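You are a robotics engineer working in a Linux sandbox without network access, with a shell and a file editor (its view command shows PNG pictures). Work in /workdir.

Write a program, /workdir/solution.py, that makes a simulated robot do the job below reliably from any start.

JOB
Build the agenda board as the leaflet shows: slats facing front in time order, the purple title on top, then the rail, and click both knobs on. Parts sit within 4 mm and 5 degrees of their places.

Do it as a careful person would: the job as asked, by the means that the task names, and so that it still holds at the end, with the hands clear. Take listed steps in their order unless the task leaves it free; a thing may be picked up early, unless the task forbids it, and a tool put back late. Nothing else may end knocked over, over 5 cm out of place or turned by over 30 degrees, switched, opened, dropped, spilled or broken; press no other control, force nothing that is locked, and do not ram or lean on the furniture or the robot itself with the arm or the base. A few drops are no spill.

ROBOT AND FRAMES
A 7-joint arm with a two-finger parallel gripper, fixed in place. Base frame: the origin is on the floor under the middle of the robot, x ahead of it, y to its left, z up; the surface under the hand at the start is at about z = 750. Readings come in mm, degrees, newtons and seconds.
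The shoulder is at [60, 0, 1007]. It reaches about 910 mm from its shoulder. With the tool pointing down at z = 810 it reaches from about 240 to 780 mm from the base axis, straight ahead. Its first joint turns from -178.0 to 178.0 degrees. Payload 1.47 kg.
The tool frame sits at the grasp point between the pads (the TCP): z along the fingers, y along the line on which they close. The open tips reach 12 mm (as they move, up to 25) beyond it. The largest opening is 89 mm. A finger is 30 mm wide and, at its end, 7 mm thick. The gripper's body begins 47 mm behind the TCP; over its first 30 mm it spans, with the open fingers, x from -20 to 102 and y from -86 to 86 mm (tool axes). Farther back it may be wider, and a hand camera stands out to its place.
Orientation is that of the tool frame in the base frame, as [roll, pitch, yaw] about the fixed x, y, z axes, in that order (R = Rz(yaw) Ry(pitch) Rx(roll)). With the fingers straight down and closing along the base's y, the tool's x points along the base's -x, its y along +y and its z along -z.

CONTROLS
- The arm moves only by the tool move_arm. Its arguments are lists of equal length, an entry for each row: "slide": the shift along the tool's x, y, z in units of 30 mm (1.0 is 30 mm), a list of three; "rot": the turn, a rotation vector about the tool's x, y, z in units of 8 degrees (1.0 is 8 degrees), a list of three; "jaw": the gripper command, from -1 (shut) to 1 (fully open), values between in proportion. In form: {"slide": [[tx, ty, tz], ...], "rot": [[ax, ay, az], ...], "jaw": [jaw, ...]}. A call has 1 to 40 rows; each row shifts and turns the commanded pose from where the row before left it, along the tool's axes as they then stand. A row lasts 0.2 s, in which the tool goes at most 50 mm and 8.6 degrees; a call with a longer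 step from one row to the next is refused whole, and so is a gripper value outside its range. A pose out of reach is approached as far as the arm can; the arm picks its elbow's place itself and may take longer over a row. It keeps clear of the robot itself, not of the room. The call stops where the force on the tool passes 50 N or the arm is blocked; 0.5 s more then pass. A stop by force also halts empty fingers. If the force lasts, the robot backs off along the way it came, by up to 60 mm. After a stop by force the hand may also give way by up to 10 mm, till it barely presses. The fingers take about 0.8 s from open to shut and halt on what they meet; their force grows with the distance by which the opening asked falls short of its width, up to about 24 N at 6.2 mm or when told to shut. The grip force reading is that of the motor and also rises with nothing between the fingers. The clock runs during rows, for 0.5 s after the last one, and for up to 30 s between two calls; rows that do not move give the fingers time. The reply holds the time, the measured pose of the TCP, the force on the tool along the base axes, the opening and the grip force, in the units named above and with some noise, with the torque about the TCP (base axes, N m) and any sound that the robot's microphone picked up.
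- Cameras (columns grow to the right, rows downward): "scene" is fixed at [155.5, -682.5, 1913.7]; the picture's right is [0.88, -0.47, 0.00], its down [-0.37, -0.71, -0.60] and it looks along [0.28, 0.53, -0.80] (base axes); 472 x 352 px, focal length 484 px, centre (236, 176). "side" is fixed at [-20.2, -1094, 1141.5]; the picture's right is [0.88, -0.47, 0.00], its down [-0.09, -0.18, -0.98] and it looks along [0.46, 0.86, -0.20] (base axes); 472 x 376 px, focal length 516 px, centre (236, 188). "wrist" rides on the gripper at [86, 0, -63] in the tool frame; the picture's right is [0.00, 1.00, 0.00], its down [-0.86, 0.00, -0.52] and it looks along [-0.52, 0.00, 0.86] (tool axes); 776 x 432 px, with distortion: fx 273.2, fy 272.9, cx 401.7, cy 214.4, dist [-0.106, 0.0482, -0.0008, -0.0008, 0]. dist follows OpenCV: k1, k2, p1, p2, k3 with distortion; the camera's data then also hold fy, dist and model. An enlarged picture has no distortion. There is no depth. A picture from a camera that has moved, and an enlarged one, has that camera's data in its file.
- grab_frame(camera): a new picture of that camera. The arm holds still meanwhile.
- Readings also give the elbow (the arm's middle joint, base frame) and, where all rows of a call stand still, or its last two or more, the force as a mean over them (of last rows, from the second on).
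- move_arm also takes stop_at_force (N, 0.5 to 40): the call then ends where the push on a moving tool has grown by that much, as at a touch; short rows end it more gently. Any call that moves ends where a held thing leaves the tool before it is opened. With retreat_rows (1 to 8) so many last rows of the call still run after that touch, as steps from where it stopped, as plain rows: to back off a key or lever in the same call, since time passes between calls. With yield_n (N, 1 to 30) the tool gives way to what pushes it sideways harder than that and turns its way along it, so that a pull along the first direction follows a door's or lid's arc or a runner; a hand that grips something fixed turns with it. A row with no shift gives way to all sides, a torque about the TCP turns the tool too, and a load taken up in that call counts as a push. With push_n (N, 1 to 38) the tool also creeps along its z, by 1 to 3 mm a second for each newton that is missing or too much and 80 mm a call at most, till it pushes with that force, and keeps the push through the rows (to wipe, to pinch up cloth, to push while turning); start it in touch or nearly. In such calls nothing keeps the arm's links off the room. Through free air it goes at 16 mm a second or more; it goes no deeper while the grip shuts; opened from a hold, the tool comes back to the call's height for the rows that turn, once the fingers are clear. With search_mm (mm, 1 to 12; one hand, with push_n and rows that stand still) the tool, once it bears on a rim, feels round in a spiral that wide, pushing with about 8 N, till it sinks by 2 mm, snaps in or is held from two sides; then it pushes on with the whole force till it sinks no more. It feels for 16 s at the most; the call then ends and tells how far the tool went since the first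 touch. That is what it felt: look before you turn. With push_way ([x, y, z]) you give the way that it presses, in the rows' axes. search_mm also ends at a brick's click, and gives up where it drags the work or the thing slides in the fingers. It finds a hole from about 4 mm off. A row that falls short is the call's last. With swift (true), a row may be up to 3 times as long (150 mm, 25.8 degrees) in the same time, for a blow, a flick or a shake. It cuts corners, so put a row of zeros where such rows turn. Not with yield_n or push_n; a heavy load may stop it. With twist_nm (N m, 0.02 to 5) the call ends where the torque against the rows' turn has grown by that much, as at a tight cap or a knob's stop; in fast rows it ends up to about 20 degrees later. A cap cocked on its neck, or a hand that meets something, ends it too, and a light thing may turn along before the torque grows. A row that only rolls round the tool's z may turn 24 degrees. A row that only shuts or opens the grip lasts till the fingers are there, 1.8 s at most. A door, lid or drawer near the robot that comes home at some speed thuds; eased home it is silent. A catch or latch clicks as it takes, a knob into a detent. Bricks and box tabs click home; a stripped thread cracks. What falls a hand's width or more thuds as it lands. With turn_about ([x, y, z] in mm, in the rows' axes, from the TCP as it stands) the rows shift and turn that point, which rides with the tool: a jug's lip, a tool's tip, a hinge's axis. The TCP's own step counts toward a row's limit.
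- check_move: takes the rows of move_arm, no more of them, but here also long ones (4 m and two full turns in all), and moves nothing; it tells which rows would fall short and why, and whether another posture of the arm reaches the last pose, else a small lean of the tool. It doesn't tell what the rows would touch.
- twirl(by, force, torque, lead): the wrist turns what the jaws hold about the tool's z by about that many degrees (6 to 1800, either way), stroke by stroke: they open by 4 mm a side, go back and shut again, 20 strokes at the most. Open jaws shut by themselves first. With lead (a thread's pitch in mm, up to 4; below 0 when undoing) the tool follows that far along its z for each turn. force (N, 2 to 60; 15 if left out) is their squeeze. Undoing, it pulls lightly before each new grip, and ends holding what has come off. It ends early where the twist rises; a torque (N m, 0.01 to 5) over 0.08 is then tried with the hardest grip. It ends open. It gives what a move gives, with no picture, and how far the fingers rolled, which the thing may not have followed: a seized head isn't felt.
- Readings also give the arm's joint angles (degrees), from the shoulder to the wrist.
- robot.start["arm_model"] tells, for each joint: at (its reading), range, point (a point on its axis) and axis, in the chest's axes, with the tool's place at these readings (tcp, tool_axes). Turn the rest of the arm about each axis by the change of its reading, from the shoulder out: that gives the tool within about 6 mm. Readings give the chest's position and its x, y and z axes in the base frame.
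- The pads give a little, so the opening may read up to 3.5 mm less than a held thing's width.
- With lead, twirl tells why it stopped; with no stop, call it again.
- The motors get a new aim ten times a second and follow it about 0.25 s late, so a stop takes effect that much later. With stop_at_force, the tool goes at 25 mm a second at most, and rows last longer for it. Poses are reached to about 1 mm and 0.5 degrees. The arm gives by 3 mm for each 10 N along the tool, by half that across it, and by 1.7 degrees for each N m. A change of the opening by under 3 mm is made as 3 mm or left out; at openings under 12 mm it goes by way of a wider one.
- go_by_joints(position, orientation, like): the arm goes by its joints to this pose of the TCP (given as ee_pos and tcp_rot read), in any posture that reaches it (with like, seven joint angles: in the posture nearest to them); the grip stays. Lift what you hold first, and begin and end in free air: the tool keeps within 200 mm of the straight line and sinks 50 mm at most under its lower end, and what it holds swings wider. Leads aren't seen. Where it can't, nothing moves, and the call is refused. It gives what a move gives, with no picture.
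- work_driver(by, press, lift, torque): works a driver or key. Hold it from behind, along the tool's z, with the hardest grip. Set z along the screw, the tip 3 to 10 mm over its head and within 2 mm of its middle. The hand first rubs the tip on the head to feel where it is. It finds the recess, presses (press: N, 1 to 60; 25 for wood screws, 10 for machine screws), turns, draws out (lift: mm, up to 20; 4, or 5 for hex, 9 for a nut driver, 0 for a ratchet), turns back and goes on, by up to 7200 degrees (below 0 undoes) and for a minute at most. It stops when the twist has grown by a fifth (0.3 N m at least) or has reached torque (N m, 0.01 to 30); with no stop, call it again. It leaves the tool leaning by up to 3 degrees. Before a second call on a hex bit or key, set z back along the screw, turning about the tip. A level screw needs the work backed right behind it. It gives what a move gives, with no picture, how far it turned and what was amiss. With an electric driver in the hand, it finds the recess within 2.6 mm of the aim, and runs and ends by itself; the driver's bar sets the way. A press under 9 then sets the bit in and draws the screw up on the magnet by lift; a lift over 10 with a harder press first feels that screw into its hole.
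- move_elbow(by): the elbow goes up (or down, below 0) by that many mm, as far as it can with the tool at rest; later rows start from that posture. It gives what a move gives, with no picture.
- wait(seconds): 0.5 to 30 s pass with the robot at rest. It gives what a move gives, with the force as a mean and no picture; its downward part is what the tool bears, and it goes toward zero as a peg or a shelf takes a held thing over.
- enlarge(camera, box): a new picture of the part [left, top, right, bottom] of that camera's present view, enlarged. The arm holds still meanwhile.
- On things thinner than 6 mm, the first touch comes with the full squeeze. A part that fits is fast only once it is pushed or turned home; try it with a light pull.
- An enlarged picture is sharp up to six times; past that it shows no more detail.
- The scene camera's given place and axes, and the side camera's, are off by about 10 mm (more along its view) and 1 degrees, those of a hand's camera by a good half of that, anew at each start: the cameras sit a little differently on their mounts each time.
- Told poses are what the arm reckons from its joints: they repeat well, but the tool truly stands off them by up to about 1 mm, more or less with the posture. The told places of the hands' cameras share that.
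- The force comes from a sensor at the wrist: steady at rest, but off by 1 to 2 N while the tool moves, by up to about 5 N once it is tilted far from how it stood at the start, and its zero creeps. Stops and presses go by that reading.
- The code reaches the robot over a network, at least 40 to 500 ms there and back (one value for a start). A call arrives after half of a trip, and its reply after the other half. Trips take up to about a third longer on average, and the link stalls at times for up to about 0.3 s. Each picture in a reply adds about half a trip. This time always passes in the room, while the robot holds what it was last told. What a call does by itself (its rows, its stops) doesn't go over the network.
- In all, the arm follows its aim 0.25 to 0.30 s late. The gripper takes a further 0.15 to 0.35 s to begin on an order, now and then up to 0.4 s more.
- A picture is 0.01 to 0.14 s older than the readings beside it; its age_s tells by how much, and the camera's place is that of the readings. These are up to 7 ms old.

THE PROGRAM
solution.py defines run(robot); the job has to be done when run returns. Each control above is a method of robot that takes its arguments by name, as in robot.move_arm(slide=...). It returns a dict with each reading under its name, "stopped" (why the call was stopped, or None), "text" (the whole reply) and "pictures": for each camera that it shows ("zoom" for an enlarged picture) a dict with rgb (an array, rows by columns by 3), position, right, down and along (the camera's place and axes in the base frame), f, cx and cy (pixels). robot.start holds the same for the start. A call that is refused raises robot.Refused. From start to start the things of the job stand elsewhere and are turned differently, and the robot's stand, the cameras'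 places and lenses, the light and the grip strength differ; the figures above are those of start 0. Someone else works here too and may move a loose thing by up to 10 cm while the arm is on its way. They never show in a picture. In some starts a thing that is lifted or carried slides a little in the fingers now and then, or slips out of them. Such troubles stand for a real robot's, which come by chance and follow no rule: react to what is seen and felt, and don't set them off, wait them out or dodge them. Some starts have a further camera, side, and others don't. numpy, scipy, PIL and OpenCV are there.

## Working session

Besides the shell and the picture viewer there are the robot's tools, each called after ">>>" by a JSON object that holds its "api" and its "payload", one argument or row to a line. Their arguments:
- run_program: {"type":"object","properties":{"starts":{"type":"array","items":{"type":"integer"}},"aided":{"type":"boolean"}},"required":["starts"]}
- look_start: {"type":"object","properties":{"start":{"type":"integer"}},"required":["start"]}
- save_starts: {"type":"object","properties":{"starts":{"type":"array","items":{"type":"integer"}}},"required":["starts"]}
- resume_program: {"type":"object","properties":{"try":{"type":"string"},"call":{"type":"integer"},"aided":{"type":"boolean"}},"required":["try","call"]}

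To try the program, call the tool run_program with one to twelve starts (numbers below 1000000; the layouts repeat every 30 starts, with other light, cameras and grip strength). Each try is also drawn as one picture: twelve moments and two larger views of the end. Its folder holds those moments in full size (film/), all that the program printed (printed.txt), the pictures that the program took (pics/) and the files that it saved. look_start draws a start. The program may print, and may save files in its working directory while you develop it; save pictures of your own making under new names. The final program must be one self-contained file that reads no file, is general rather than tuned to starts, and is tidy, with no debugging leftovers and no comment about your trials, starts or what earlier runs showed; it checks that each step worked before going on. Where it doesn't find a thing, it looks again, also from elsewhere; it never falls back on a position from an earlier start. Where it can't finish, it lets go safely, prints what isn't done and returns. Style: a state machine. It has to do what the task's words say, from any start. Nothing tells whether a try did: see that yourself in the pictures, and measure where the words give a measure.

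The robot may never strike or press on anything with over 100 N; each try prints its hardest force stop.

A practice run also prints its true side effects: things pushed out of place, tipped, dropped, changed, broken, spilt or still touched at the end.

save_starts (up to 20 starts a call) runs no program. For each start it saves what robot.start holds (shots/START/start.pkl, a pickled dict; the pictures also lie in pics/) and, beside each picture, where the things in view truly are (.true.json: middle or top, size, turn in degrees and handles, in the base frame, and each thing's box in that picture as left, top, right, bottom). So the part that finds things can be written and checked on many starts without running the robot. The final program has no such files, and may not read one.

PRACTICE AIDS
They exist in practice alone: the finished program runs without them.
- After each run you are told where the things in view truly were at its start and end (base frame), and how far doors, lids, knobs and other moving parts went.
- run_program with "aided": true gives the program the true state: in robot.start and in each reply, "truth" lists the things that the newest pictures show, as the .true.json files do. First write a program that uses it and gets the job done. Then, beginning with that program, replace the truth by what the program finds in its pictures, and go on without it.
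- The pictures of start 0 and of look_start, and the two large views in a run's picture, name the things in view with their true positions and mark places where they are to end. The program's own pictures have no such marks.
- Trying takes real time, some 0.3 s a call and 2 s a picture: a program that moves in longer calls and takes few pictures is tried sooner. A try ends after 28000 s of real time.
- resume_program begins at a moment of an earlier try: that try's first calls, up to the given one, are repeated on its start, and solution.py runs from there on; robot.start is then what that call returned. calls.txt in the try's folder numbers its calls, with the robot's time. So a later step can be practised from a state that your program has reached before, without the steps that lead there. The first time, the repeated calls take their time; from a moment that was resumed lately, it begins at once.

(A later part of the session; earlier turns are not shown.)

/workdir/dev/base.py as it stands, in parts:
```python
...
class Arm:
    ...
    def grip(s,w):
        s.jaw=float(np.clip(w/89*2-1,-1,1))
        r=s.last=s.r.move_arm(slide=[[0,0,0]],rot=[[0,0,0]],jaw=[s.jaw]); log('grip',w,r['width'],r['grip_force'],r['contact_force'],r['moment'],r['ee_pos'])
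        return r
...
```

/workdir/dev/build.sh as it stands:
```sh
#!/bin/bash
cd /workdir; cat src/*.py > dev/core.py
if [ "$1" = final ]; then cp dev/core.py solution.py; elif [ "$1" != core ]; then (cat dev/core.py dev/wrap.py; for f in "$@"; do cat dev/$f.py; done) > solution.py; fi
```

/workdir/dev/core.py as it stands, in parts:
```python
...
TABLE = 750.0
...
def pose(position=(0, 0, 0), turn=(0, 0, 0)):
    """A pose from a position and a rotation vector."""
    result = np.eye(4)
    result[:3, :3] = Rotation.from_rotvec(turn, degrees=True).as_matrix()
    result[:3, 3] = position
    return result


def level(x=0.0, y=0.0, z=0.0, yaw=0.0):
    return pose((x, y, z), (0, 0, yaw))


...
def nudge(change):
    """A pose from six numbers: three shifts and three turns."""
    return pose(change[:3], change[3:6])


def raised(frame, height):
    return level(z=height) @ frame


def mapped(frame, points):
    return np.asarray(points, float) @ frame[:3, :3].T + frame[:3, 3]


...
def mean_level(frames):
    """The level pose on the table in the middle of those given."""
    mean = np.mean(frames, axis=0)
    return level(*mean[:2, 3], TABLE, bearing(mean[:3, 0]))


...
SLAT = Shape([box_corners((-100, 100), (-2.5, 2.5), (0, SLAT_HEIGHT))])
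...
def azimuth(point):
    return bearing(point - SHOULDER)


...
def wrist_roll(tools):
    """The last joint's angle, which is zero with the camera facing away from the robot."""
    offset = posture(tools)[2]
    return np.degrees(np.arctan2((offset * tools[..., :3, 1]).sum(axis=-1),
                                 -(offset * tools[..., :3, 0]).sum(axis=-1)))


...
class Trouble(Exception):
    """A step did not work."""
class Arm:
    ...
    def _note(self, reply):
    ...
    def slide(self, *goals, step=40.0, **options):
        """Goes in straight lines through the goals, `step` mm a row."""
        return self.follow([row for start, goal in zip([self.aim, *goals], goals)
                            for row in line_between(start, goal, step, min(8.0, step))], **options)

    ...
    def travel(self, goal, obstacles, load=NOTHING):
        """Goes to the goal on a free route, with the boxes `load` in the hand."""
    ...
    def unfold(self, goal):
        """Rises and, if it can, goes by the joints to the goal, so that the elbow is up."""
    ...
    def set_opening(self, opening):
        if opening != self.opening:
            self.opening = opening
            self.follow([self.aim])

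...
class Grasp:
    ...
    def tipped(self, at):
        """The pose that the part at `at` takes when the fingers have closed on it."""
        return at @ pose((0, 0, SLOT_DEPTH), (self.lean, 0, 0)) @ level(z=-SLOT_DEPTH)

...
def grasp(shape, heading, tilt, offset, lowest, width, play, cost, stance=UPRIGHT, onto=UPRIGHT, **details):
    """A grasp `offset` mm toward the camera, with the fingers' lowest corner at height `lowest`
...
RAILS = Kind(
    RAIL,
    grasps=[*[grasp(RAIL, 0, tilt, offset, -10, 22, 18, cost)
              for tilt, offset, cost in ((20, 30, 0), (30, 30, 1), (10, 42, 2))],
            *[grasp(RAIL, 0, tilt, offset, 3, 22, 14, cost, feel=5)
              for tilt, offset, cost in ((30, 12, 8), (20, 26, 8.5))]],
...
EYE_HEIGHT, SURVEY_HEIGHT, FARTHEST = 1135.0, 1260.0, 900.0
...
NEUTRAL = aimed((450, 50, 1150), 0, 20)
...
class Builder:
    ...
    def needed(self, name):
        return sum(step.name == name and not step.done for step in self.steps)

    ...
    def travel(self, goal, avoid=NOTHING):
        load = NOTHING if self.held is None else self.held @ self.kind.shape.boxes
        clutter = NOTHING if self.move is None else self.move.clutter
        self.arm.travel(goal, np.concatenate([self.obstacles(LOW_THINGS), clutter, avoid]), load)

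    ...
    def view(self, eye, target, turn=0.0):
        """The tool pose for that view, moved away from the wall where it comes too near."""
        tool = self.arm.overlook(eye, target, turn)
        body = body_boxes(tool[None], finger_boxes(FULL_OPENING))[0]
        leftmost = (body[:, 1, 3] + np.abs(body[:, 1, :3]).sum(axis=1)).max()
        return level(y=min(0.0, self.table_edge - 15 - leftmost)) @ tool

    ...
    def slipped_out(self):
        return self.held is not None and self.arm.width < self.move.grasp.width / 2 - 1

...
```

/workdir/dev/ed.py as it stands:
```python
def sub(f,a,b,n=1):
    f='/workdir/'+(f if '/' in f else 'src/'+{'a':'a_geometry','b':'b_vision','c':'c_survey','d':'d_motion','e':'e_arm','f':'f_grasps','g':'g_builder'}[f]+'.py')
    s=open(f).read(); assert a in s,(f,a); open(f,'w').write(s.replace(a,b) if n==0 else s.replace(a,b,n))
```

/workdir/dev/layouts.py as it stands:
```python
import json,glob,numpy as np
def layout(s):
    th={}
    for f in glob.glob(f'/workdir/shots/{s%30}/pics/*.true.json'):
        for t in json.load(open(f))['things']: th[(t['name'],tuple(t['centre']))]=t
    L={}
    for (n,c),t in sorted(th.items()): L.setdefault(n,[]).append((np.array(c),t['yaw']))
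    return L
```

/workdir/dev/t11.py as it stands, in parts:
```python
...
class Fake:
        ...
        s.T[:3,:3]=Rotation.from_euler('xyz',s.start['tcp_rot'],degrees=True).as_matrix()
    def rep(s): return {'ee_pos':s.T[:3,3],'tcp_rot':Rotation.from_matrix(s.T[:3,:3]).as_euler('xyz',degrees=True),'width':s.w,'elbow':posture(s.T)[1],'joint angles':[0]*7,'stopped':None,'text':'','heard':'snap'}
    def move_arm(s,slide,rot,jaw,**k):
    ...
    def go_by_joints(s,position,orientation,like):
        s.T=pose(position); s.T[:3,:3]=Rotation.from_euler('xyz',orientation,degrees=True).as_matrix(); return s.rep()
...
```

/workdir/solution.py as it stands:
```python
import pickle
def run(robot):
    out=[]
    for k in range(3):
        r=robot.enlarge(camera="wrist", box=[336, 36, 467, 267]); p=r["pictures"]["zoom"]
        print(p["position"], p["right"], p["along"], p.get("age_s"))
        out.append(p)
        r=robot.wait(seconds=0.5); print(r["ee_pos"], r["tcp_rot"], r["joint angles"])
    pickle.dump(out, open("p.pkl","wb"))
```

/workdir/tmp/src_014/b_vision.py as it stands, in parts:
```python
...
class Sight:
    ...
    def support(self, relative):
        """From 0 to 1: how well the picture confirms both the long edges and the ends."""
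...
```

```bash
cd /workdir/dev; python3 - <<'E'
from ed import sub
sub('b','''    under which all pictures show one plinth, the pose of that, and its support."""
    plinth = mean_level(sightings)
    sigma = np.array([6, 6, 6, 1, 1, 1, 8, 8, 0.4, 0.01, 0.01, 3] + [0.25] * (3 * len(pictures)))

    def relatives(values):
        return [inv(picture.told @ nudge(values[:6])) @ pose(shift) @ plinth @ nudge(values[6:12])
                for picture, shift in zip(pictures, values[12:].reshape(-1, 3))]
''','''    under which all pictures show one plinth, the pose of that, and its support. Each told pose
    may also stray a little on its own."""
    plinth = mean_level(sightings)
    sigma = np.r_[6, 6, 6, 0.5, 0.5, 0.5, 8, 8, 0.4, 0.01, 0.01, 3,
                  np.tile([0.45, 0.45, 0.45, 0.15, 0.15, 0.15], len(pictures))]

    def relatives(values):
        return [inv(picture.told @ nudge(stray) @ nudge(values[:6])) @ plinth @ nudge(values[6:12])
                for picture, stray in zip(pictures, values[12:].reshape(-1, 6))]
''')
sub('f','''    """Grasps from either end. A slat has play in its slot, so a far one can be taken leaning."""
    return [grasp(SLAT, heading, tilt, offset, 3 + abs(lean) / 4, 5, 13 + abs(lean) / 4,
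                  cost + (lean / 6) ** 2, lean=lean)
            for heading in (0, 180) for tilt, offset, cost in styles
            for lean in (0, 4, -4, 8, -8)]''','''    """Grasps from either end. A slat has play in its slot, so a far one can be taken leaning;
    beyond FREE_LEAN it may wedge."""
    return [grasp(SLAT, heading, tilt, offset, 3 + abs(lean) / 4, 5, 13 + abs(lean) / 4,
                  cost + (lean / 6) ** 2 + 2 * max(0, abs(lean) - FREE_LEAN), lean=lean)
            for heading in (0, 180) for tilt, offset, cost in styles
            for lean in (0, 4, -4, 8, -8, 11, -11, 14, -14, 16, -16, 19, -19)]''')
sub('f','REGRASP_COST = 5.0\n','REGRASP_COST = 5.0\nFREE_LEAN = 8.0\n')
sub('e','''        self.joints = np.array(reply["joint angles"], float)
''','''        self.joints, self.load = np.array(reply["joint angles"], float), -reply["contact_force"][2]
''')
sub('e','''        like = self.joints.copy()
        like[::2] = azimuth(goal[:3, 3]), 0, 0, wrist_roll(goal)
        orientation = Rotation.from_matrix(goal[:3, :3]).as_euler("xyz", degrees=True)
        with contextlib.suppress(self.robot.Refused):
            self._note(self.robot.go_by_joints(position=goal[:3, 3].tolist(),
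                                               orientation=orientation.tolist(), like=like.tolist()))
            self.aim = goal
''','''        orientation = Rotation.from_matrix(goal[:3, :3]).as_euler("xyz", degrees=True)
        with contextlib.suppress(self.robot.Refused):
            for _ in range(2):
                like = self.joints.copy()
                like[::2] = azimuth(goal[:3, 3]), 0, 0, wrist_roll(goal)
                self._note(self.robot.go_by_joints(position=goal[:3, 3].tolist(),
                                                   orientation=orientation.tolist(), like=like.tolist()))
                self.aim = goal
                if self.elbow_drift < 20:
                    break
''')
sub('g','''    # Looking
''','''    def untwist(self):
        """Gives a twisted arm its usual posture back; whether that was needed."""
        twisted = self.arm.twisted
        if twisted:
            self.travel(NEUTRAL)
            self.arm.unfold(NEUTRAL)
        return twisted

    # Looking
''')
sub('g','''        if self.arm.twisted:
            self.travel(NEUTRAL)
            self.arm.unfold(NEUTRAL)
        if self.kind is RAILS:''','''        self.untwist()
        if self.kind is RAILS:''')
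sub('g','''            self.travel(self.view(eye, guess[:3, 3], turn))
''','''            view = self.view(eye, guess[:3, 3], turn)
            self.travel(view)
            if self.untwist():
                self.travel(view)
''')
sub('g','''        arm.set_opening(0)
        if not grip.width''','''        unladen = arm.load
        arm.set_opening(0)
        if not grip.width''')
sub('g','''        if not arm.slide(raised(arm.aim, lift), step=5, stop_at_force=12) and not self.slipped_out():
''','''        lifted = arm.slide(raised(arm.aim, lift), step=5, stop_at_force=12)
        if not (lifted and arm.load - unladen < GREATEST_WEIGHT) and not self.slipped_out():
''')
sub('g','PATIENCE = 10\n','GREATEST_WEIGHT = 2.3       # newtons; a greater load means that the holder comes along\nPATIENCE = 10\n')
sub('g','self.failures.append(move.source @ move.grasp.frame)','self.failures.append(move.grasp.tipped(move.source) @ move.grasp.frame)')
E
sed -i "s/'width':s.w,/'width':s.w,'contact_force':[0,0,0],/" t11.py; ./build.sh core; timeout 300 python3 t11.py 0 17 18 22; grep -n "posture(self.tool)" ../src/*.py
```

```text
0 4s green(t20 o8 l-8 sp72) orange(t25 o18 l8 sp46) 
17 4s teal(t20 o8 l16 sp1) red(t20 o8 l8 sp0) 
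18 8s teal*(t8 o0 l4 sp17) @[ 620. -360.  750.]z1 1.1s yellow(t20 o8 l8 sp7) red*(t8 o0 l0 sp29) 
22 4s teal(t20 o8 l-4 sp3) 
../src/e_arm.py:39:        return norm(self.elbow - posture(self.tool)[1])
```

```bash
cd /workdir/dev; python3 - <<'E'
from ed import sub
sub('g','''        """Pictures from all sides with the plinth's pose in each, as far as they show it."""''','''        """Pictures from all sides with the plinth's pose in each, as far as they show it. The
        places differ from one survey to the next."""''')
sub('g','''            eye = mapped(guess, (*side, EYE_HEIGHT + 10 - TABLE))
''','''            eye = mapped(guess @ level(yaw=25 * (self.surveys - 1)), (*side, EYE_HEIGHT + 10 - TABLE))
''')
sub('g','''        """Looks at the board from the front: the part has to show in its place."""''','''        """Looks at the board from the front: the part has to show in its place. If the very
        first one doesn't, the plinth is measured anew."""''')
sub('g','''            self.astray.add(name)
            raise Trouble(f"the {name} doesn't show in its place")''','''            self.astray.add(name)
            self.plinth_seen = self.steps[0].done
            raise Trouble(f"the {name} doesn't show in its place")''')
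E
./build.sh; cp -r ../src ../tmp/src_029
```

```text
(no output)
```

>>> {"api": "run_program", "payload": {
  "starts": [119,120,17,121,122,123,124,125,126,127,128,129]
}}

```text
start 119: the program ran to its end; ended at 706 s after 373 calls; force stops 0; side effects: none; picture: runs/029_start119/film.png
truly, at the start (base frame, mm): agenda plinth middle [516.0, 20.0, 768.0], turned -93.0 degrees; grooved post middle [695.0, -174.0, 864.0], turned -61.0 degrees; grooved post middle [723.0, -226.0, 864.0], turned 119.0 degrees; blue slat middle [559.0, 344.0, 768.0], turned -78.0 degrees; teal slat middle [658.0, 365.0, 768.0], turned -78.0 degrees; green slat middle [492.0, 330.0, 768.0], turned -78.0 degrees; yellow slat middle [592.0, 351.0, 768.0], turned -78.0 degrees; orange slat middle [459.0, 323.0, 768.0], turned -78.0 degrees; red slat middle [625.0, 358.0, 768.0], turned -78.0 degrees; purple slat middle [525.0, 337.0, 768.0], turned -78.0 degrees; top rail middle [498.0, -273.0, 768.0], turned -98.0 degrees; black knob middle [569.0, -265.0, 763.0], turned 12.0 degrees; black knob middle [571.0, -336.0, 763.0], turned 101.0 degrees; rail rest middle [498.0, -273.0, 757.0], turned -98.0 degrees
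truly, at the end (base frame, mm): agenda plinth middle [516.0, 20.0, 768.0], turned -93.0 degrees; grooved post middle [521.0, 126.0, 866.0], turned -93.0 degrees; grooved post middle [510.0, -85.0, 866.0], turned 87.0 degrees; blue slat middle [516.0, 21.0, 798.0], turned -93.0 degrees; teal slat middle [516.0, 21.0, 822.0], turned -93.0 degrees; green slat middle [516.0, 20.0, 846.0], turned -93.0 degrees; yellow slat middle [516.0, 21.0, 870.0], turned -93.0 degrees; orange slat middle [516.0, 21.0, 894.0], turned -93.0 degrees; red slat middle [516.0, 20.0, 918.0], turned -93.0 degrees; purple slat middle [516.0, 20.0, 942.0], turned -93.0 degrees; top rail middle [516.0, 20.0, 959.0], turned 87.0 degrees; black knob middle [510.0, -89.0, 976.0], turned -66.0 degrees; black knob middle [522.0, 130.0, 976.0], turned -142.0 degrees; rail rest middle [498.0, -273.0, 757.0], turned -98.0 degrees; post block middle [709.0, -200.0, 768.0], turned -61.0 degrees
CHECK: the blue doesn't show in its place
PICK: the blue is no longer there
PICK: the blue is no longer there
PICK: the fingers missed the blue
CHECK: the teal doesn't show in its place
CHECK: the yellow doesn't show in its place
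CHECK: the orange doesn't show in its place
CHECK: the purple doesn't show in its place
The agenda board is built.

start 120: the program ran to its end; ended at 603 s after 301 calls; force stops 0; side effects: none; picture: runs/029_start120/film.png
truly, at the start (base frame, mm): agenda plinth middle [499.0, 106.0, 768.0], turned 172.0 degrees; grooved post middle [617.0, -56.0, 864.0], turned -113.0 degrees; grooved post middle [593.0, -112.0, 864.0], turned 67.0 degrees; blue slat middle [540.0, 317.0, 768.0], turned -81.0 degrees; teal slat middle [641.0, 332.0, 768.0], turned -81.0 degrees; green slat middle [473.0, 307.0, 768.0], turned -81.0 degrees; yellow slat middle [574.0, 322.0, 768.0], turned -81.0 degrees; orange slat middle [439.0, 302.0, 768.0], turned -81.0 degrees; red slat middle [607.0, 327.0, 768.0], turned -81.0 degrees; purple slat middle [506.0, 312.0, 768.0], turned -81.0 degrees; top rail middle [523.0, -277.0, 768.0], turned -62.0 degrees; black knob middle [746.0, -294.0, 763.0], turned 177.0 degrees; black knob middle [702.0, -355.0, 763.0], turned -126.0 degrees; slat rack middle [540.0, 317.0, 757.0], turned -81.0 degrees
truly, at the end (base frame, mm): agenda plinth middle [499.0, 106.0, 768.0], turned 172.0 degrees; grooved post middle [604.0, 92.0, 866.0], turned 172.0 degrees; grooved post middle [393.0, 120.0, 866.0], turned -8.0 degrees; blue slat middle [499.0, 106.0, 798.0], turned 172.0 degrees; teal slat middle [499.0, 106.0, 822.0], turned 172.0 degrees; green slat middle [499.0, 106.0, 846.0], turned 172.0 degrees; yellow slat middle [499.0, 106.0, 870.0], turned 172.0 degrees; orange slat middle [499.0, 106.0, 894.0], turned 172.0 degrees; red slat middle [499.0, 106.0, 918.0], turned 172.0 degrees; purple slat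 middle [499.0, 106.0, 942.0], turned 172.0 degrees; top rail middle [499.0, 105.0, 959.0], turned -7.0 degrees; black knob middle [390.0, 120.0, 976.0], turned -161.0 degrees; black knob middle [608.0, 91.0, 976.0], turned -104.0 degrees; slat rack middle [542.0, 317.0, 757.0], turned -81.0 degrees
The agenda board is built.

start 17: the program ran to its end; ended at 571 s after 305 calls; force stops 0; side effects: none; picture: runs/029_start17/film.png
truly, at the start (base frame, mm): agenda plinth middle [503.0, 157.0, 768.0], turned -172.0 degrees; grooved post middle [613.0, -106.0, 864.0], turned -91.0 degrees; grooved post middle [612.0, -166.0, 864.0], turned 89.0 degrees; blue slat middle [600.0, 416.0, 768.0], turned -55.0 degrees; teal slat middle [684.0, 475.0, 768.0], turned -55.0 degrees; green slat middle [544.0, 377.0, 768.0], turned -55.0 degrees; yellow slat middle [628.0, 436.0, 768.0], turned -55.0 degrees; orange slat middle [516.0, 358.0, 768.0], turned -55.0 degrees; red slat middle [656.0, 455.0, 768.0], turned -55.0 degrees; purple slat middle [572.0, 397.0, 768.0], turned -55.0 degrees; top rail middle [518.0, -88.0, 768.0], turned -81.0 degrees; black knob middle [677.0, -75.0, 763.0], turned 79.0 degrees; black knob middle [684.0, -227.0, 763.0], turned 26.0 degrees; rail rest middle [518.0, -88.0, 757.0], turned -81.0 degrees
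truly, at the end (base frame, mm): agenda plinth middle [503.0, 157.0, 768.0], turned -172.0 degrees; grooved post middle [398.0, 142.0, 866.0], turned 8.0 degrees; grooved post middle [608.0, 172.0, 866.0], turned -172.0 degrees; blue slat middle [502.0, 157.0, 798.0], turned -172.0 degrees; teal slat middle [504.0, 158.0, 822.0], turned -172.0 degrees; green slat middle [503.0, 157.0, 846.0], turned -172.0 degrees; yellow slat middle [503.0, 157.0, 870.0], turned -172.0 degrees; orange slat middle [503.0, 157.0, 894.0], turned -172.0 degrees; red slat middle [504.0, 157.0, 918.0], turned -172.0 degrees; purple slat middle [504.0, 157.0, 942.0], turned -172.0 degrees; top rail middle [503.0, 157.0, 959.0], turned 8.0 degrees; black knob middle [394.0, 142.0, 976.0], turned 88.0 degrees; black knob middle [613.0, 173.0, 976.0], turned 49.0 degrees
The agenda board is built.

start 121: the program ran to its end; ended at 549 s after 320 calls; force stops 0; side effects: none; picture: runs/029_start121/film.png
truly, at the start (base frame, mm): agenda plinth middle [528.0, 186.0, 768.0], turned 175.0 degrees; grooved post middle [723.0, -6.0, 864.0], turned -123.0 degrees; grooved post middle [690.0, -56.0, 864.0], turned 57.0 degrees; blue slat middle [534.0, 413.0, 768.0], turned -58.0 degrees; teal slat middle [620.0, 467.0, 768.0], turned -58.0 degrees; green slat middle [477.0, 377.0, 768.0], turned -58.0 degrees; yellow slat middle [563.0, 431.0, 768.0], turned -58.0 degrees; orange slat middle [448.0, 359.0, 768.0], turned -58.0 degrees; red slat middle [592.0, 449.0, 768.0], turned -58.0 degrees; purple slat middle [505.0, 395.0, 768.0], turned -58.0 degrees; top rail middle [495.0, -158.0, 768.0], turned -108.0 degrees; black knob middle [593.0, -48.0, 763.0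], turned 88.0 degrees; black knob middle [777.0, -173.0, 763.0], turned 104.0 degrees; rail rest middle [495.0, -158.0, 757.0], turned -108.0 degrees; post block middle [707.0, -31.0, 768.0], turned -123.0 degrees; slat rack middle [534.0, 413.0, 757.0], turned -58.0 degrees
truly, at the end (base frame, mm): agenda plinth middle [528.0, 186.0, 768.0], turned 175.0 degrees; grooved post middle [634.0, 177.0, 866.0], turned 175.0 degrees; grooved post middle [423.0, 194.0, 866.0], turned -5.0 degrees; blue slat middle [528.0, 186.0, 798.0], turned 175.0 degrees; teal slat middle [528.0, 186.0, 822.0], turned 175.0 degrees; green slat middle [529.0, 185.0, 846.0], turned 175.0 degrees; yellow slat middle [529.0, 186.0, 870.0], turned 175.0 degrees; orange slat middle [528.0, 186.0, 894.0], turned 175.0 degrees; red slat middle [529.0, 185.0, 918.0], turned 175.0 degrees; purple slat middle [529.0, 185.0, 942.0], turned 175.0 degrees; top rail middle [527.0, 185.0, 959.0], turned -5.0 degrees; black knob middle [638.0, 176.0, 976.0], turned 83.0 degrees; black knob middle [419.0, 195.0, 976.0], turned 114.0 degrees; slat rack middle [535.0, 413.0, 757.0], turned -58.0 degrees
FIND: the knob was not found
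The agenda board is built.

start 122: the program ran to its end; ended at 774 s after 447 calls; force stops 0; side effects: none; picture: runs/029_start122/film.png
truly, at the start (base frame, mm): agenda plinth middle [621.0, 288.0, 768.0], turned -177.0 degrees; grooved post middle [661.0, 163.0, 864.0], turned -54.0 degrees; grooved post middle [696.0, 115.0, 864.0], turned 126.0 degrees; blue slat middle [473.0, 511.0, 768.0], turned -113.0 degrees; teal slat middle [566.0, 471.0, 768.0], turned -113.0 degrees; green slat middle [410.0, 538.0, 768.0], turned -113.0 degrees; yellow slat middle [504.0, 497.0, 768.0], turned -113.0 degrees; orange slat middle [379.0, 551.0, 768.0], turned -113.0 degrees; red slat middle [535.0, 484.0, 768.0], turned -113.0 degrees; purple slat middle [441.0, 524.0, 768.0], turned -113.0 degrees; top rail middle [576.0, 19.0, 768.0], turned -90.0 degrees; black knob middle [682.0, 9.0, 763.0], turned 89.0 degrees; black knob middle [735.0, -103.0, 763.0], turned -110.0 degrees; rail rest middle [576.0, 19.0, 757.0], turned -90.0 degrees; post block middle [679.0, 139.0, 768.0], turned -54.0 degrees; red plug middle [598.0, -185.0, 756.0], turned -90.0 degrees
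truly, at the end (base frame, mm): agenda plinth middle [621.0, 288.0, 768.0], turned -177.0 degrees; grooved post middle [515.0, 282.0, 866.0], turned 3.0 degrees; grooved post middle [726.0, 295.0, 866.0], turned -177.0 degrees; blue slat middle [620.0, 289.0, 798.0], turned 3.0 degrees; teal slat middle [621.0, 289.0, 822.0], turned 3.0 degrees; green slat middle [621.0, 288.0, 846.0], turned 3.0 degrees; yellow slat middle [622.0, 289.0, 870.0], turned 3.0 degrees; orange slat middle [622.0, 288.0, 894.0], turned 3.0 degrees; red slat middle [621.0, 289.0, 918.0], turned 3.0 degrees; purple slat middle [621.0, 288.0, 942.0], turned 3.0 degrees; top rail middle [620.0, 288.0, 959.0], turned -177.0 degrees; black knob middle [730.0, 295.0, 976.0], turned 106.0 degrees; black knob middle [511.0, 282.0, 976.0], turned -47.0 degrees; post block middle [679.0, 139.0, 768.0], turned -54.0 degrees; rail rest middle [576.0, 19.0, 757.0], turned -90.0 degrees; slat rack middle [473.0, 511.0, 757.0], turned -113.0 degrees
STUDY: the plinth was not found
The agenda board is built.

start 123: the program ran to its end; ended at 627 s after 340 calls; force stops 0; side effects: none; picture: runs/029_start123/film.png
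truly, at the start (base frame, mm): agenda plinth middle [555.0, 265.0, 768.0], turned -22.0 degrees; grooved post middle [687.0, 45.0, 864.0], turned -94.0 degrees; grooved post middle [683.0, -15.0, 864.0], turned 86.0 degrees; blue slat middle [496.0, 510.0, 768.0], turned -104.0 degrees; teal slat middle [595.0, 486.0, 768.0], turned -104.0 degrees; green slat middle [430.0, 526.0, 768.0], turned -104.0 degrees; yellow slat middle [529.0, 502.0, 768.0], turned -104.0 degrees; orange slat middle [397.0, 534.0, 768.0], turned -104.0 degrees; red slat middle [562.0, 494.0, 768.0], turned -104.0 degrees; purple slat middle [463.0, 518.0, 768.0], turned -104.0 degrees; top rail middle [534.0, -62.0, 768.0], turned -115.0 degrees; black knob middle [705.0, -117.0, 763.0], turned -83.0 degrees; black knob middle [786.0, -171.0, 763.0], turned 67.0 degrees; slat rack middle [496.0, 510.0, 757.0], turned -104.0 degrees; post block middle [685.0, 15.0, 768.0], turned -94.0 degrees; rail rest middle [534.0, -62.0, 757.0], turned -115.0 degrees
truly, at the end (base frame, mm): agenda plinth middle [555.0, 265.0, 768.0], turned -22.0 degrees; grooved post middle [653.0, 225.0, 866.0], turned 158.0 degrees; grooved post middle [457.0, 305.0, 866.0], turned -22.0 degrees; blue slat middle [555.0, 266.0, 798.0], turned -22.0 degrees; teal slat middle [555.0, 265.0, 822.0], turned -22.0 degrees; green slat middle [555.0, 265.0, 846.0], turned -22.0 degrees; yellow slat middle [556.0, 265.0, 870.0], turned -22.0 degrees; orange slat middle [555.0, 265.0, 894.0], turned -22.0 degrees; red slat middle [555.0, 265.0, 918.0], turned -22.0 degrees; purple slat middle [555.0, 265.0, 942.0], turned -22.0 degrees; top rail middle [555.0, 265.0, 959.0], turned 158.0 degrees; black knob middle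 [657.0, 224.0, 976.0], turned -90.0 degrees; black knob middle [453.0, 306.0, 976.0], turned 59.0 degrees; slat rack middle [496.0, 510.0, 757.0], turned -104.0 degrees; rail rest middle [534.0, -62.0, 757.0], turned -115.0 degrees; post block middle [685.0, 15.0, 768.0], turned -94.0 degrees
FIND: the red was not found
The agenda board is built.

start 124: the program ran to its end; ended at 595 s after 311 calls; force stops 0; side effects: none; picture: runs/029_start124/film.png
truly, at the start (base frame, mm): agenda plinth middle [586.0, 166.0, 768.0], turned 171.0 degrees; grooved post middle [696.0, -10.0, 864.0], turned -86.0 degrees; grooved post middle [700.0, -70.0, 864.0], turned 94.0 degrees; blue slat middle [492.0, 364.0, 768.0], turned -94.0 degrees; teal slat middle [594.0, 357.0, 768.0], turned -94.0 degrees; green slat middle [425.0, 368.0, 768.0], turned -94.0 degrees; yellow slat middle [526.0, 361.0, 768.0], turned -94.0 degrees; orange slat middle [391.0, 370.0, 768.0], turned -94.0 degrees; red slat middle [560.0, 359.0, 768.0], turned -94.0 degrees; purple slat middle [458.0, 366.0, 768.0], turned -94.0 degrees; top rail middle [558.0, -119.0, 768.0], turned -59.0 degrees; black knob middle [762.0, -184.0, 763.0], turned 96.0 degrees; black knob middle [768.0, -293.0, 763.0], turned 69.0 degrees; slat rack middle [492.0, 364.0, 757.0], turned -94.0 degrees; rail rest middle [558.0, -119.0, 757.0], turned -59.0 degrees
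truly, at the end (base frame, mm): agenda plinth middle [586.0, 166.0, 768.0], turned 171.0 degrees; grooved post middle [482.0, 182.0, 866.0], turned -9.0 degrees; grooved post middle [691.0, 150.0, 866.0], turned 171.0 degrees; blue slat middle [586.0, 166.0, 798.0], turned 171.0 degrees; teal slat middle [587.0, 166.0, 822.0], turned 171.0 degrees; green slat middle [587.0, 166.0, 846.0], turned 171.0 degrees; yellow slat middle [586.0, 166.0, 870.0], turned 171.0 degrees; orange slat middle [587.0, 166.0, 894.0], turned 171.0 degrees; red slat middle [587.0, 166.0, 918.0], turned 171.0 degrees; purple slat middle [587.0, 166.0, 942.0], turned 171.0 degrees; top rail middle [586.0, 166.0, 959.0], turned -9.0 degrees; black knob middle [478.0, 183.0, 976.0], turned 102.0 degrees; black knob middle [695.0, 150.0, 976.0], turned 105.0 degrees; slat rack middle [493.0, 364.0, 757.0], turned -94.0 degrees
FIND: the knob was not found
The agenda board is built.

start 125: the program ran to its end; ended at 566 s after 331 calls; force stops 0; side effects: none; picture: runs/029_start125/film.png
truly, at the start (base frame, mm): agenda plinth middle [483.0, 118.0, 768.0], turned 134.0 degrees; grooved post middle [683.0, -11.0, 864.0], turned -55.0 degrees; grooved post middle [717.0, -60.0, 864.0], turned 125.0 degrees; blue slat middle [618.0, 388.0, 768.0], turned -90.0 degrees; teal slat middle [720.0, 388.0, 768.0], turned -90.0 degrees; green slat middle [550.0, 388.0, 768.0], turned -90.0 degrees; yellow slat middle [652.0, 388.0, 768.0], turned -90.0 degrees; orange slat middle [516.0, 388.0, 768.0], turned -90.0 degrees; red slat middle [686.0, 388.0, 768.0], turned -90.0 degrees; purple slat middle [584.0, 388.0, 768.0], turned -90.0 degrees; top rail middle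 [524.0, -187.0, 768.0], turned -113.0 degrees; black knob middle [775.0, -135.0, 763.0], turned -8.0 degrees; black knob middle [708.0, -222.0, 763.0], turned 102.0 degrees; slat rack middle [618.0, 388.0, 757.0], turned -90.0 degrees
truly, at the end (base frame, mm): agenda plinth middle [483.0, 118.0, 768.0], turned 134.0 degrees; grooved post middle [409.0, 195.0, 866.0], turned -46.0 degrees; grooved post middle [556.0, 41.0, 866.0], turned 134.0 degrees; blue slat middle [483.0, 119.0, 798.0], turned 134.0 degrees; teal slat middle [483.0, 118.0, 822.0], turned 134.0 degrees; green slat middle [483.0, 118.0, 846.0], turned 134.0 degrees; yellow slat middle [483.0, 118.0, 870.0], turned 134.0 degrees; orange slat middle [483.0, 118.0, 894.0], turned 133.0 degrees; red slat middle [482.0, 119.0, 918.0], turned 133.0 degrees; purple slat middle [483.0, 118.0, 942.0], turned 133.0 degrees; top rail middle [483.0, 118.0, 959.0], turned 134.0 degrees; black knob middle [406.0, 198.0, 976.0], turned -40.0 degrees; black knob middle [559.0, 38.0, 976.0], turned 70.0 degrees; slat rack middle [619.0, 388.0, 757.0], turned -90.0 degrees
FIND: the knob was not found
The agenda board is built.

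start 126: the program ran to its end; ended at 557 s after 308 calls; force stops 0; side effects: none; picture: runs/029_start126/film.png
truly, at the start (base frame, mm): agenda plinth middle [566.0, 149.0, 768.0], turned 59.0 degrees; grooved post middle [789.0, 5.0, 864.0], turned -107.0 degrees; grooved post middle [772.0, -52.0, 864.0], turned 73.0 degrees; blue slat middle [524.0, 438.0, 768.0], turned -83.0 degrees; teal slat middle [625.0, 451.0, 768.0], turned -83.0 degrees; green slat middle [457.0, 429.0, 768.0], turned -83.0 degrees; yellow slat middle [558.0, 443.0, 768.0], turned -83.0 degrees; orange slat middle [423.0, 425.0, 768.0], turned -83.0 degrees; red slat middle [592.0, 447.0, 768.0], turned -83.0 degrees; purple slat middle [490.0, 434.0, 768.0], turned -83.0 degrees; top rail middle [576.0, -159.0, 768.0], turned -104.0 degrees; black knob middle [678.0, -219.0, 763.0], turned 54.0 degrees; black knob middle [674.0, -269.0, 763.0], turned 119.0 degrees; slat rack middle [524.0, 438.0, 757.0], turned -83.0 degrees
truly, at the end (base frame, mm): agenda plinth middle [566.0, 149.0, 768.0], turned 59.0 degrees; grooved post middle [621.0, 239.0, 866.0], turned -121.0 degrees; grooved post middle [510.0, 58.0, 866.0], turned 59.0 degrees; blue slat middle [566.0, 149.0, 798.0], turned 59.0 degrees; teal slat middle [566.0, 149.0, 822.0], turned 59.0 degrees; green slat middle [566.0, 149.0, 846.0], turned 59.0 degrees; yellow slat middle [565.0, 148.0, 870.0], turned 59.0 degrees; orange slat middle [566.0, 149.0, 894.0], turned 59.0 degrees; red slat middle [565.0, 149.0, 918.0], turned 59.0 degrees; purple slat middle [565.0, 149.0, 942.0], turned 59.0 degrees; top rail middle [565.0, 148.0, 959.0], turned 59.0 degrees; black knob middle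 [508.0, 54.0, 976.0], turned 127.0 degrees; black knob middle [623.0, 243.0, 976.0], turned -122.0 degrees; rail rest middle [576.0, -159.0, 757.0], turned -104.0 degrees; post block middle [781.0, -23.0, 768.0], turned -107.0 degrees
The agenda board is built.

start 127: the program ran to its end; ended at 598 s after 309 calls; force stops 0; side effects: none; picture: runs/029_start127/film.png
truly, at the start (base frame, mm): agenda plinth middle [616.0, 170.0, 768.0], turned -7.0 degrees; grooved post middle [626.0, 22.0, 864.0], turned -78.0 degrees; grooved post middle [638.0, -37.0, 864.0], turned 102.0 degrees; blue slat middle [571.0, 426.0, 768.0], turned -90.0 degrees; teal slat middle [673.0, 426.0, 768.0], turned -90.0 degrees; green slat middle [503.0, 426.0, 768.0], turned -90.0 degrees; yellow slat middle [605.0, 426.0, 768.0], turned -90.0 degrees; orange slat middle [469.0, 426.0, 768.0], turned -90.0 degrees; red slat middle [639.0, 426.0, 768.0], turned -90.0 degrees; purple slat middle [537.0, 426.0, 768.0], turned -90.0 degrees; top rail middle [464.0, -169.0, 768.0], turned -63.0 degrees; black knob middle [570.0, -209.0, 763.0], turned 99.0 degrees; black knob middle [738.0, -196.0, 763.0], turned 74.0 degrees; post block middle [632.0, -7.0, 768.0], turned -78.0 degrees; rail rest middle [464.0, -169.0, 757.0], turned -63.0 degrees
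truly, at the end (base frame, mm): agenda plinth middle [616.0, 170.0, 768.0], turned -7.0 degrees; grooved post middle [510.0, 182.0, 866.0], turned -7.0 degrees; grooved post middle [721.0, 158.0, 866.0], turned 173.0 degrees; blue slat middle [615.0, 170.0, 798.0], turned -6.0 degrees; teal slat middle [616.0, 170.0, 822.0], turned -7.0 degrees; green slat middle [616.0, 170.0, 846.0], turned -7.0 degrees; yellow slat middle [616.0, 170.0, 870.0], turned -7.0 degrees; orange slat middle [616.0, 170.0, 894.0], turned -7.0 degrees; red slat middle [616.0, 170.0, 918.0], turned -7.0 degrees; purple slat middle [616.0, 170.0, 942.0], turned -7.0 degrees; top rail middle [615.0, 170.0, 959.0], turned -7.0 degrees; black knob middle [506.0, 182.0, 976.0], turned 107.0 degrees; black knob middle [725.0, 157.0, 976.0], turned 82.0 degrees; post block middle [632.0, -7.0, 768.0], turned -78.0 degrees; rail rest middle [464.0, -169.0, 757.0], turned -63.0 degrees
The agenda board is built.

start 128: the program ran to its end; ended at 692 s after 353 calls; force stops 0; side effects: none; picture: runs/029_start128/film.png
truly, at the start (base frame, mm): agenda plinth middle [520.0, 138.0, 768.0], turned 17.0 degrees; grooved post middle [660.0, -36.0, 864.0], turned -74.0 degrees; grooved post middle [676.0, -94.0, 864.0], turned 106.0 degrees; blue slat middle [538.0, 456.0, 768.0], turned -92.0 degrees; teal slat middle [640.0, 452.0, 768.0], turned -92.0 degrees; green slat middle [470.0, 458.0, 768.0], turned -92.0 degrees; yellow slat middle [572.0, 454.0, 768.0], turned -92.0 degrees; orange slat middle [436.0, 459.0, 768.0], turned -92.0 degrees; red slat middle [606.0, 453.0, 768.0], turned -92.0 degrees; purple slat middle [504.0, 457.0, 768.0], turned -92.0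 degrees; top rail middle [504.0, -146.0, 768.0], turned -105.0 degrees; black knob middle [629.0, -161.0, 763.0], turned 114.0 degrees; black knob middle [685.0, -230.0, 763.0], turned -168.0 degrees; slat rack middle [538.0, 456.0, 757.0], turned -92.0 degrees
truly, at the end (base frame, mm): agenda plinth middle [520.0, 138.0, 768.0], turned 17.0 degrees; grooved post middle [419.0, 106.0, 866.0], turned 17.0 degrees; grooved post middle [622.0, 170.0, 866.0], turned -163.0 degrees; blue slat middle [520.0, 137.0, 798.0], turned 17.0 degrees; teal slat middle [521.0, 138.0, 822.0], turned 18.0 degrees; green slat middle [521.0, 138.0, 846.0], turned 17.0 degrees; yellow slat middle [521.0, 138.0, 870.0], turned 17.0 degrees; orange slat middle [521.0, 138.0, 894.0], turned 18.0 degrees; red slat middle [521.0, 138.0, 918.0], turned 17.0 degrees; purple slat middle [521.0, 138.0, 942.0], turned 17.0 degrees; top rail middle [520.0, 138.0, 959.0], turned 18.0 degrees; black knob middle [415.0, 105.0, 976.0], turned 100.0 degrees; black knob middle [626.0, 171.0, 976.0], turned -121.0 degrees; rail rest middle [504.0, -146.0, 757.0], turned -105.0 degrees; post block middle [668.0, -65.0, 768.0], turned -74.0 degrees
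The agenda board is built.

start 129: the program ran to its end; ended at 527 s after 298 calls; force stops 0; side effects: none; picture: runs/029_start129/film.png
truly, at the start (base frame, mm): agenda plinth middle [423.0, 35.0, 768.0], turned -161.0 degrees; grooved post middle [632.0, 4.0, 864.0], turned -61.0 degrees; grooved post middle [661.0, -49.0, 864.0], turned 119.0 degrees; blue slat middle [557.0, 377.0, 768.0], turned -78.0 degrees; teal slat middle [657.0, 398.0, 768.0], turned -78.0 degrees; green slat middle [491.0, 364.0, 768.0], turned -78.0 degrees; yellow slat middle [591.0, 384.0, 768.0], turned -78.0 degrees; orange slat middle [458.0, 357.0, 768.0], turned -78.0 degrees; red slat middle [624.0, 391.0, 768.0], turned -78.0 degrees; purple slat middle [524.0, 371.0, 768.0], turned -78.0 degrees; top rail middle [548.0, -265.0, 768.0], turned -91.0 degrees; black knob middle [695.0, -249.0, 763.0], turned 80.0 degrees; black knob middle [765.0, -204.0, 763.0], turned 102.0 degrees; slat rack middle [557.0, 377.0, 757.0], turned -78.0 degrees; post block middle [646.0, -23.0, 768.0], turned -61.0 degrees
truly, at the end (base frame, mm): agenda plinth middle [423.0, 35.0, 768.0], turned -161.0 degrees; grooved post middle [322.0, 0.0, 866.0], turned 19.0 degrees; grooved post middle [523.0, 70.0, 866.0], turned -161.0 degrees; blue slat middle [423.0, 34.0, 798.0], turned -161.0 degrees; teal slat middle [423.0, 35.0, 822.0], turned -161.0 degrees; green slat middle [424.0, 35.0, 846.0], turned -161.0 degrees; yellow slat middle [424.0, 35.0, 870.0], turned -161.0 degrees; orange slat middle [424.0, 35.0, 894.0], turned -161.0 degrees; red slat middle [423.0, 35.0, 918.0], turned -161.0 degrees; purple slat middle [424.0, 35.0, 942.0],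 turned -161.0 degrees; top rail middle [423.0, 34.0, 959.0], turned 19.0 degrees; black knob middle [527.0, 71.0, 976.0], turned 115.0 degrees; black knob middle [318.0, -2.0, 976.0], turned -179.0 degrees
The agenda board is built.
```

```bash
cd /workdir/runs; sed -n '1,/== FIND/p' 029_start122/log.txt | sed -E 's/F\[[^]]*\]//' | cut -c1-175 | grep -v "spot [bgtyorpmw]"
```

```text
== SURVEY post call 0 real 0
   #1 1.7 move5  [457.1, 90.9, 1162.6] [179.9, 0.0, -180.0]  w88.8 j[92, -28, -57, 95, -23, 100, -146] e[108, -109, 1280]  
   #2 5.7 go_b0  [430.2, -188.9, 1162.3] [179.7, -28.8, -27.1]  w88.8 j[10, -38, -25, 125, -24, 63, 19] e[-76, -48, 1268]  
   #3 7.3 go_b0  [430.2, -188.8, 1163.0] [179.9, -29.0, -27.1]  w88.8 j[-24, -33, -2, 126, -2, 58, 2] e[-47, 46, 1281]  
  route [array([ 430., -189., 1163.])] 0.0s
   #4 8.2 move1  [430.0, -188.9, 1162.9] [179.9, -29.1, -27.1]  w88.8 j[-24, -33, -2, 126, -2, 58, 2] e[-47, 46, 1281]  
   #5 grab_frame  (432, 776, 3) f273.2
  route [array([ 432.,  263., 1164.])] 0.0s
   #6 11.4 move12  [432.1, 264.0, 1163.7] [179.8, -27.7, 35.3]  w88.8 j[8, -26, 20, 118, 14, 59, -10] e[-28, 5, 1291]  
   #7 grab_frame  (432, 776, 3) f273.2
== STUDY post call 7 real 11
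  spot dark (622,284,0) (731,-205,124) (514,281,0) (730,281,0) (660,-408,179) 3.4s
  route [array([ 603.,   72., 1042.])] 0.0s
   #8 15.1 move8  [603.9, 72.5, 1042.3] [-179.7, -38.2, 49.5]  w88.8 j[10, -3, -11, 118, 41, 46, -75] e[97, -4, 1302]  
   #9 enlarge [198, 44, 438, 263] (436, 776, 3) f513.9
  L001_PLINTH sup 0.95 d [-4.94 -3.16 10.82] r [-0.34  0.15  2.82] at [617.01 280.73 760.82] r[-0.33  0.16  2.82] 2.7s
  route [array([ 615.,  284., 1062.])] 0.1s
   #10 20.4 move19  [616.1, 283.5, 1062.4] [-179.9, -14.3, -78.0]  w88.8 j[30, 43, 7, 40, -19, 102, 110] e[262, 123, 1187]  
   #11 enlarge [274, 97, 528, 252] (436, 776, 3) f742.5
  L002_PLINTH sup 0.50 d [ 9.44 12.24 -6.18] r [0.2  0.09 0.16] at [625.81 293.48 743.82] r[0.2  0.09 2.98] 2.9s
  route [array([ 679., -118., 1081.])] 0.0s
   #12 25.2 move16  [679.1, -119.5, 1080.7] [-179.8, -0.2, 33.4]  w88.8 j[-18, 40, 16, 41, -10, 99, -41] e[282, -56, 1197]  
   #13 enlarge [340, 51, 615, 193] (436, 776, 3) f728.8
  L003_PLINTH sup 0.15 d [-11.4   41.24 -14.4 ] r [ -0.13   0.18 -19.14] at [ 703.98 -237.54  735.6 ] r[ -0.16   0.15 105.36] 2.4s
  route [array([ 497.,   70., 1041.])] 0.0s
   #14 28.2 move8  [496.5, 69.2, 1041.5] [179.9, -38.5, 51.2]  w88.8 j[-25, -25, 19, 137, 51, 55, -84] e[-3, 49, 1294]  
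   #15 enlarge [198, 44, 440, 261] (436, 776, 3) f518.8
  L004_PLINTH sup 0.25 d [38.09 31.71 23.74] r [0.16 0.03 2.79] at [552.08 312.77 773.74] r[0.17 0.03 2.79] 2.9s
!! TROUBLE STUDY the plinth was not found
== RECOVER post call 15 real 37
== SURVEY post call 15 real 37
  route [array([ 522., -305., 1163.])] 0.1s
   #16 32.0 move12  [522.8, -304.1, 1164.1] [179.9, -28.4, -33.5]  w88.8 j[-63, -7, 27, 102, 4, 56, -3] e[87, 1, 1303]  
   #17 grab_frame  (432, 776, 3) f273.2
  route [array([ 357.,   26., 1162.])] 0.1s
   #18 35.7 move10  [357.2, 26.3, 1161.4] [179.8, -30.3, 5.1]  w88.8 j[-12, -58, 8, 139, 13, 70, -12] e[-157, 52, 1204]  
   #19 grab_frame  (432, 776, 3) f273.2
  route [array([ 523.,  371., 1164.])] 0.1s
   #20 38.7 move10  [523.0, 370.7, 1164.0] [179.8, -27.3, 38.5]  w88.8 j[-5, 3, 45, 92, -4, 58, 2] e[117, 33, 1297]  
   #21 grab_frame  (432, 776, 3) f273.2
== STUDY post call 21 real 47
  spot dark (616,281,0) (508,278,0) (725,-195,124) (718,-485,86) (851,380,86) 4.8s
  route [array([ 668.,   75., 1048.])] 0.0s
   #22 42.8 move9  [668.3, 74.2, 1047.3] [-179.8, -29.3, 49.4]  w88.8 j[-27, 13, 31, 98, 19, 52, -57] e[170, -26, 1282]  
   #23 enlarge [154, 31, 403, 267] (436, 776, 3) f477.9
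  L005_PLINTH sup 0.97 d [ 2.3   1.17 11.87] r [-0.36  0.19  2.84] at [618.23 282.05 761.87] r[-0.36  0.2   2.84] 2.6s
  route [array([ 592.,  320., 1054.])] 0.0s
   #24 47.9 move17  [593.0, 320.3, 1053.9] [180.0, -22.4, -73.1]  w88.8 j[33, 46, 19, 38, -34, 107, 113] e[257, 147, 1175]  
   #25 enlarge [262, 91, 520, 264] (436, 776, 3) f663.1
  L006_PLINTH sup 1.00 d [ 0.33 11.41 13.53] r [0.55 0.04 0.05] at [617.98 293.65 763.53] r[0.55 0.04 2.88] 4.0s
  route [array([ 485.,  453., 1048.])] 0.1s
   #26 51.6 move11  [485.5, 452.3, 1047.8] [179.8, -29.0, 4.3]  w88.8 j[22, 16, 37, 94, -38, 59, 68] e[162, 74, 1277]  
   #27 enlarge [456, 22, 588, 273] (436, 776, 3) f447.8
  L007_PLINTH sup 0.95 d [-5.14 -2.11 11.9 ] r [-0.1   0.24 -0.  ] at [613.   285.45 761.9 ] r[-0.1   0.24  2.86] 2.6s
  route [array([ 524.,  163., 1062.])] 0.1s
   #28 56.8 move18  [526.0, 161.8, 1062.9] [179.9, -14.7, 127.1]  w88.8 j[-9, 8, 24, 92, 10, 86, -114] e[150, 7, 1291]  
   #29 enlarge [383, 31, 620, 252] (436, 776, 3) f507.9
  L008_PLINTH sup 1.00 d [ 9.07 -2.67 14.12] r [-0.05 -0.2   0.09] at [625.66 284.82 764.12] r[-0.05 -0.2   2.94] 3.3s
  calib [-1.11 -5.39 12.33] [ 0.39 -0.02 -0.29] [621.17 288.01 750.07] r[ 0.   -0.    3.15] 0.98
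  print 0.302
  print 0.0
  print 0.0
  print 0.0
  print 0.0
  print 0.0
  print 0.276
  print 0.0
== FIND post call 29 real 137
```

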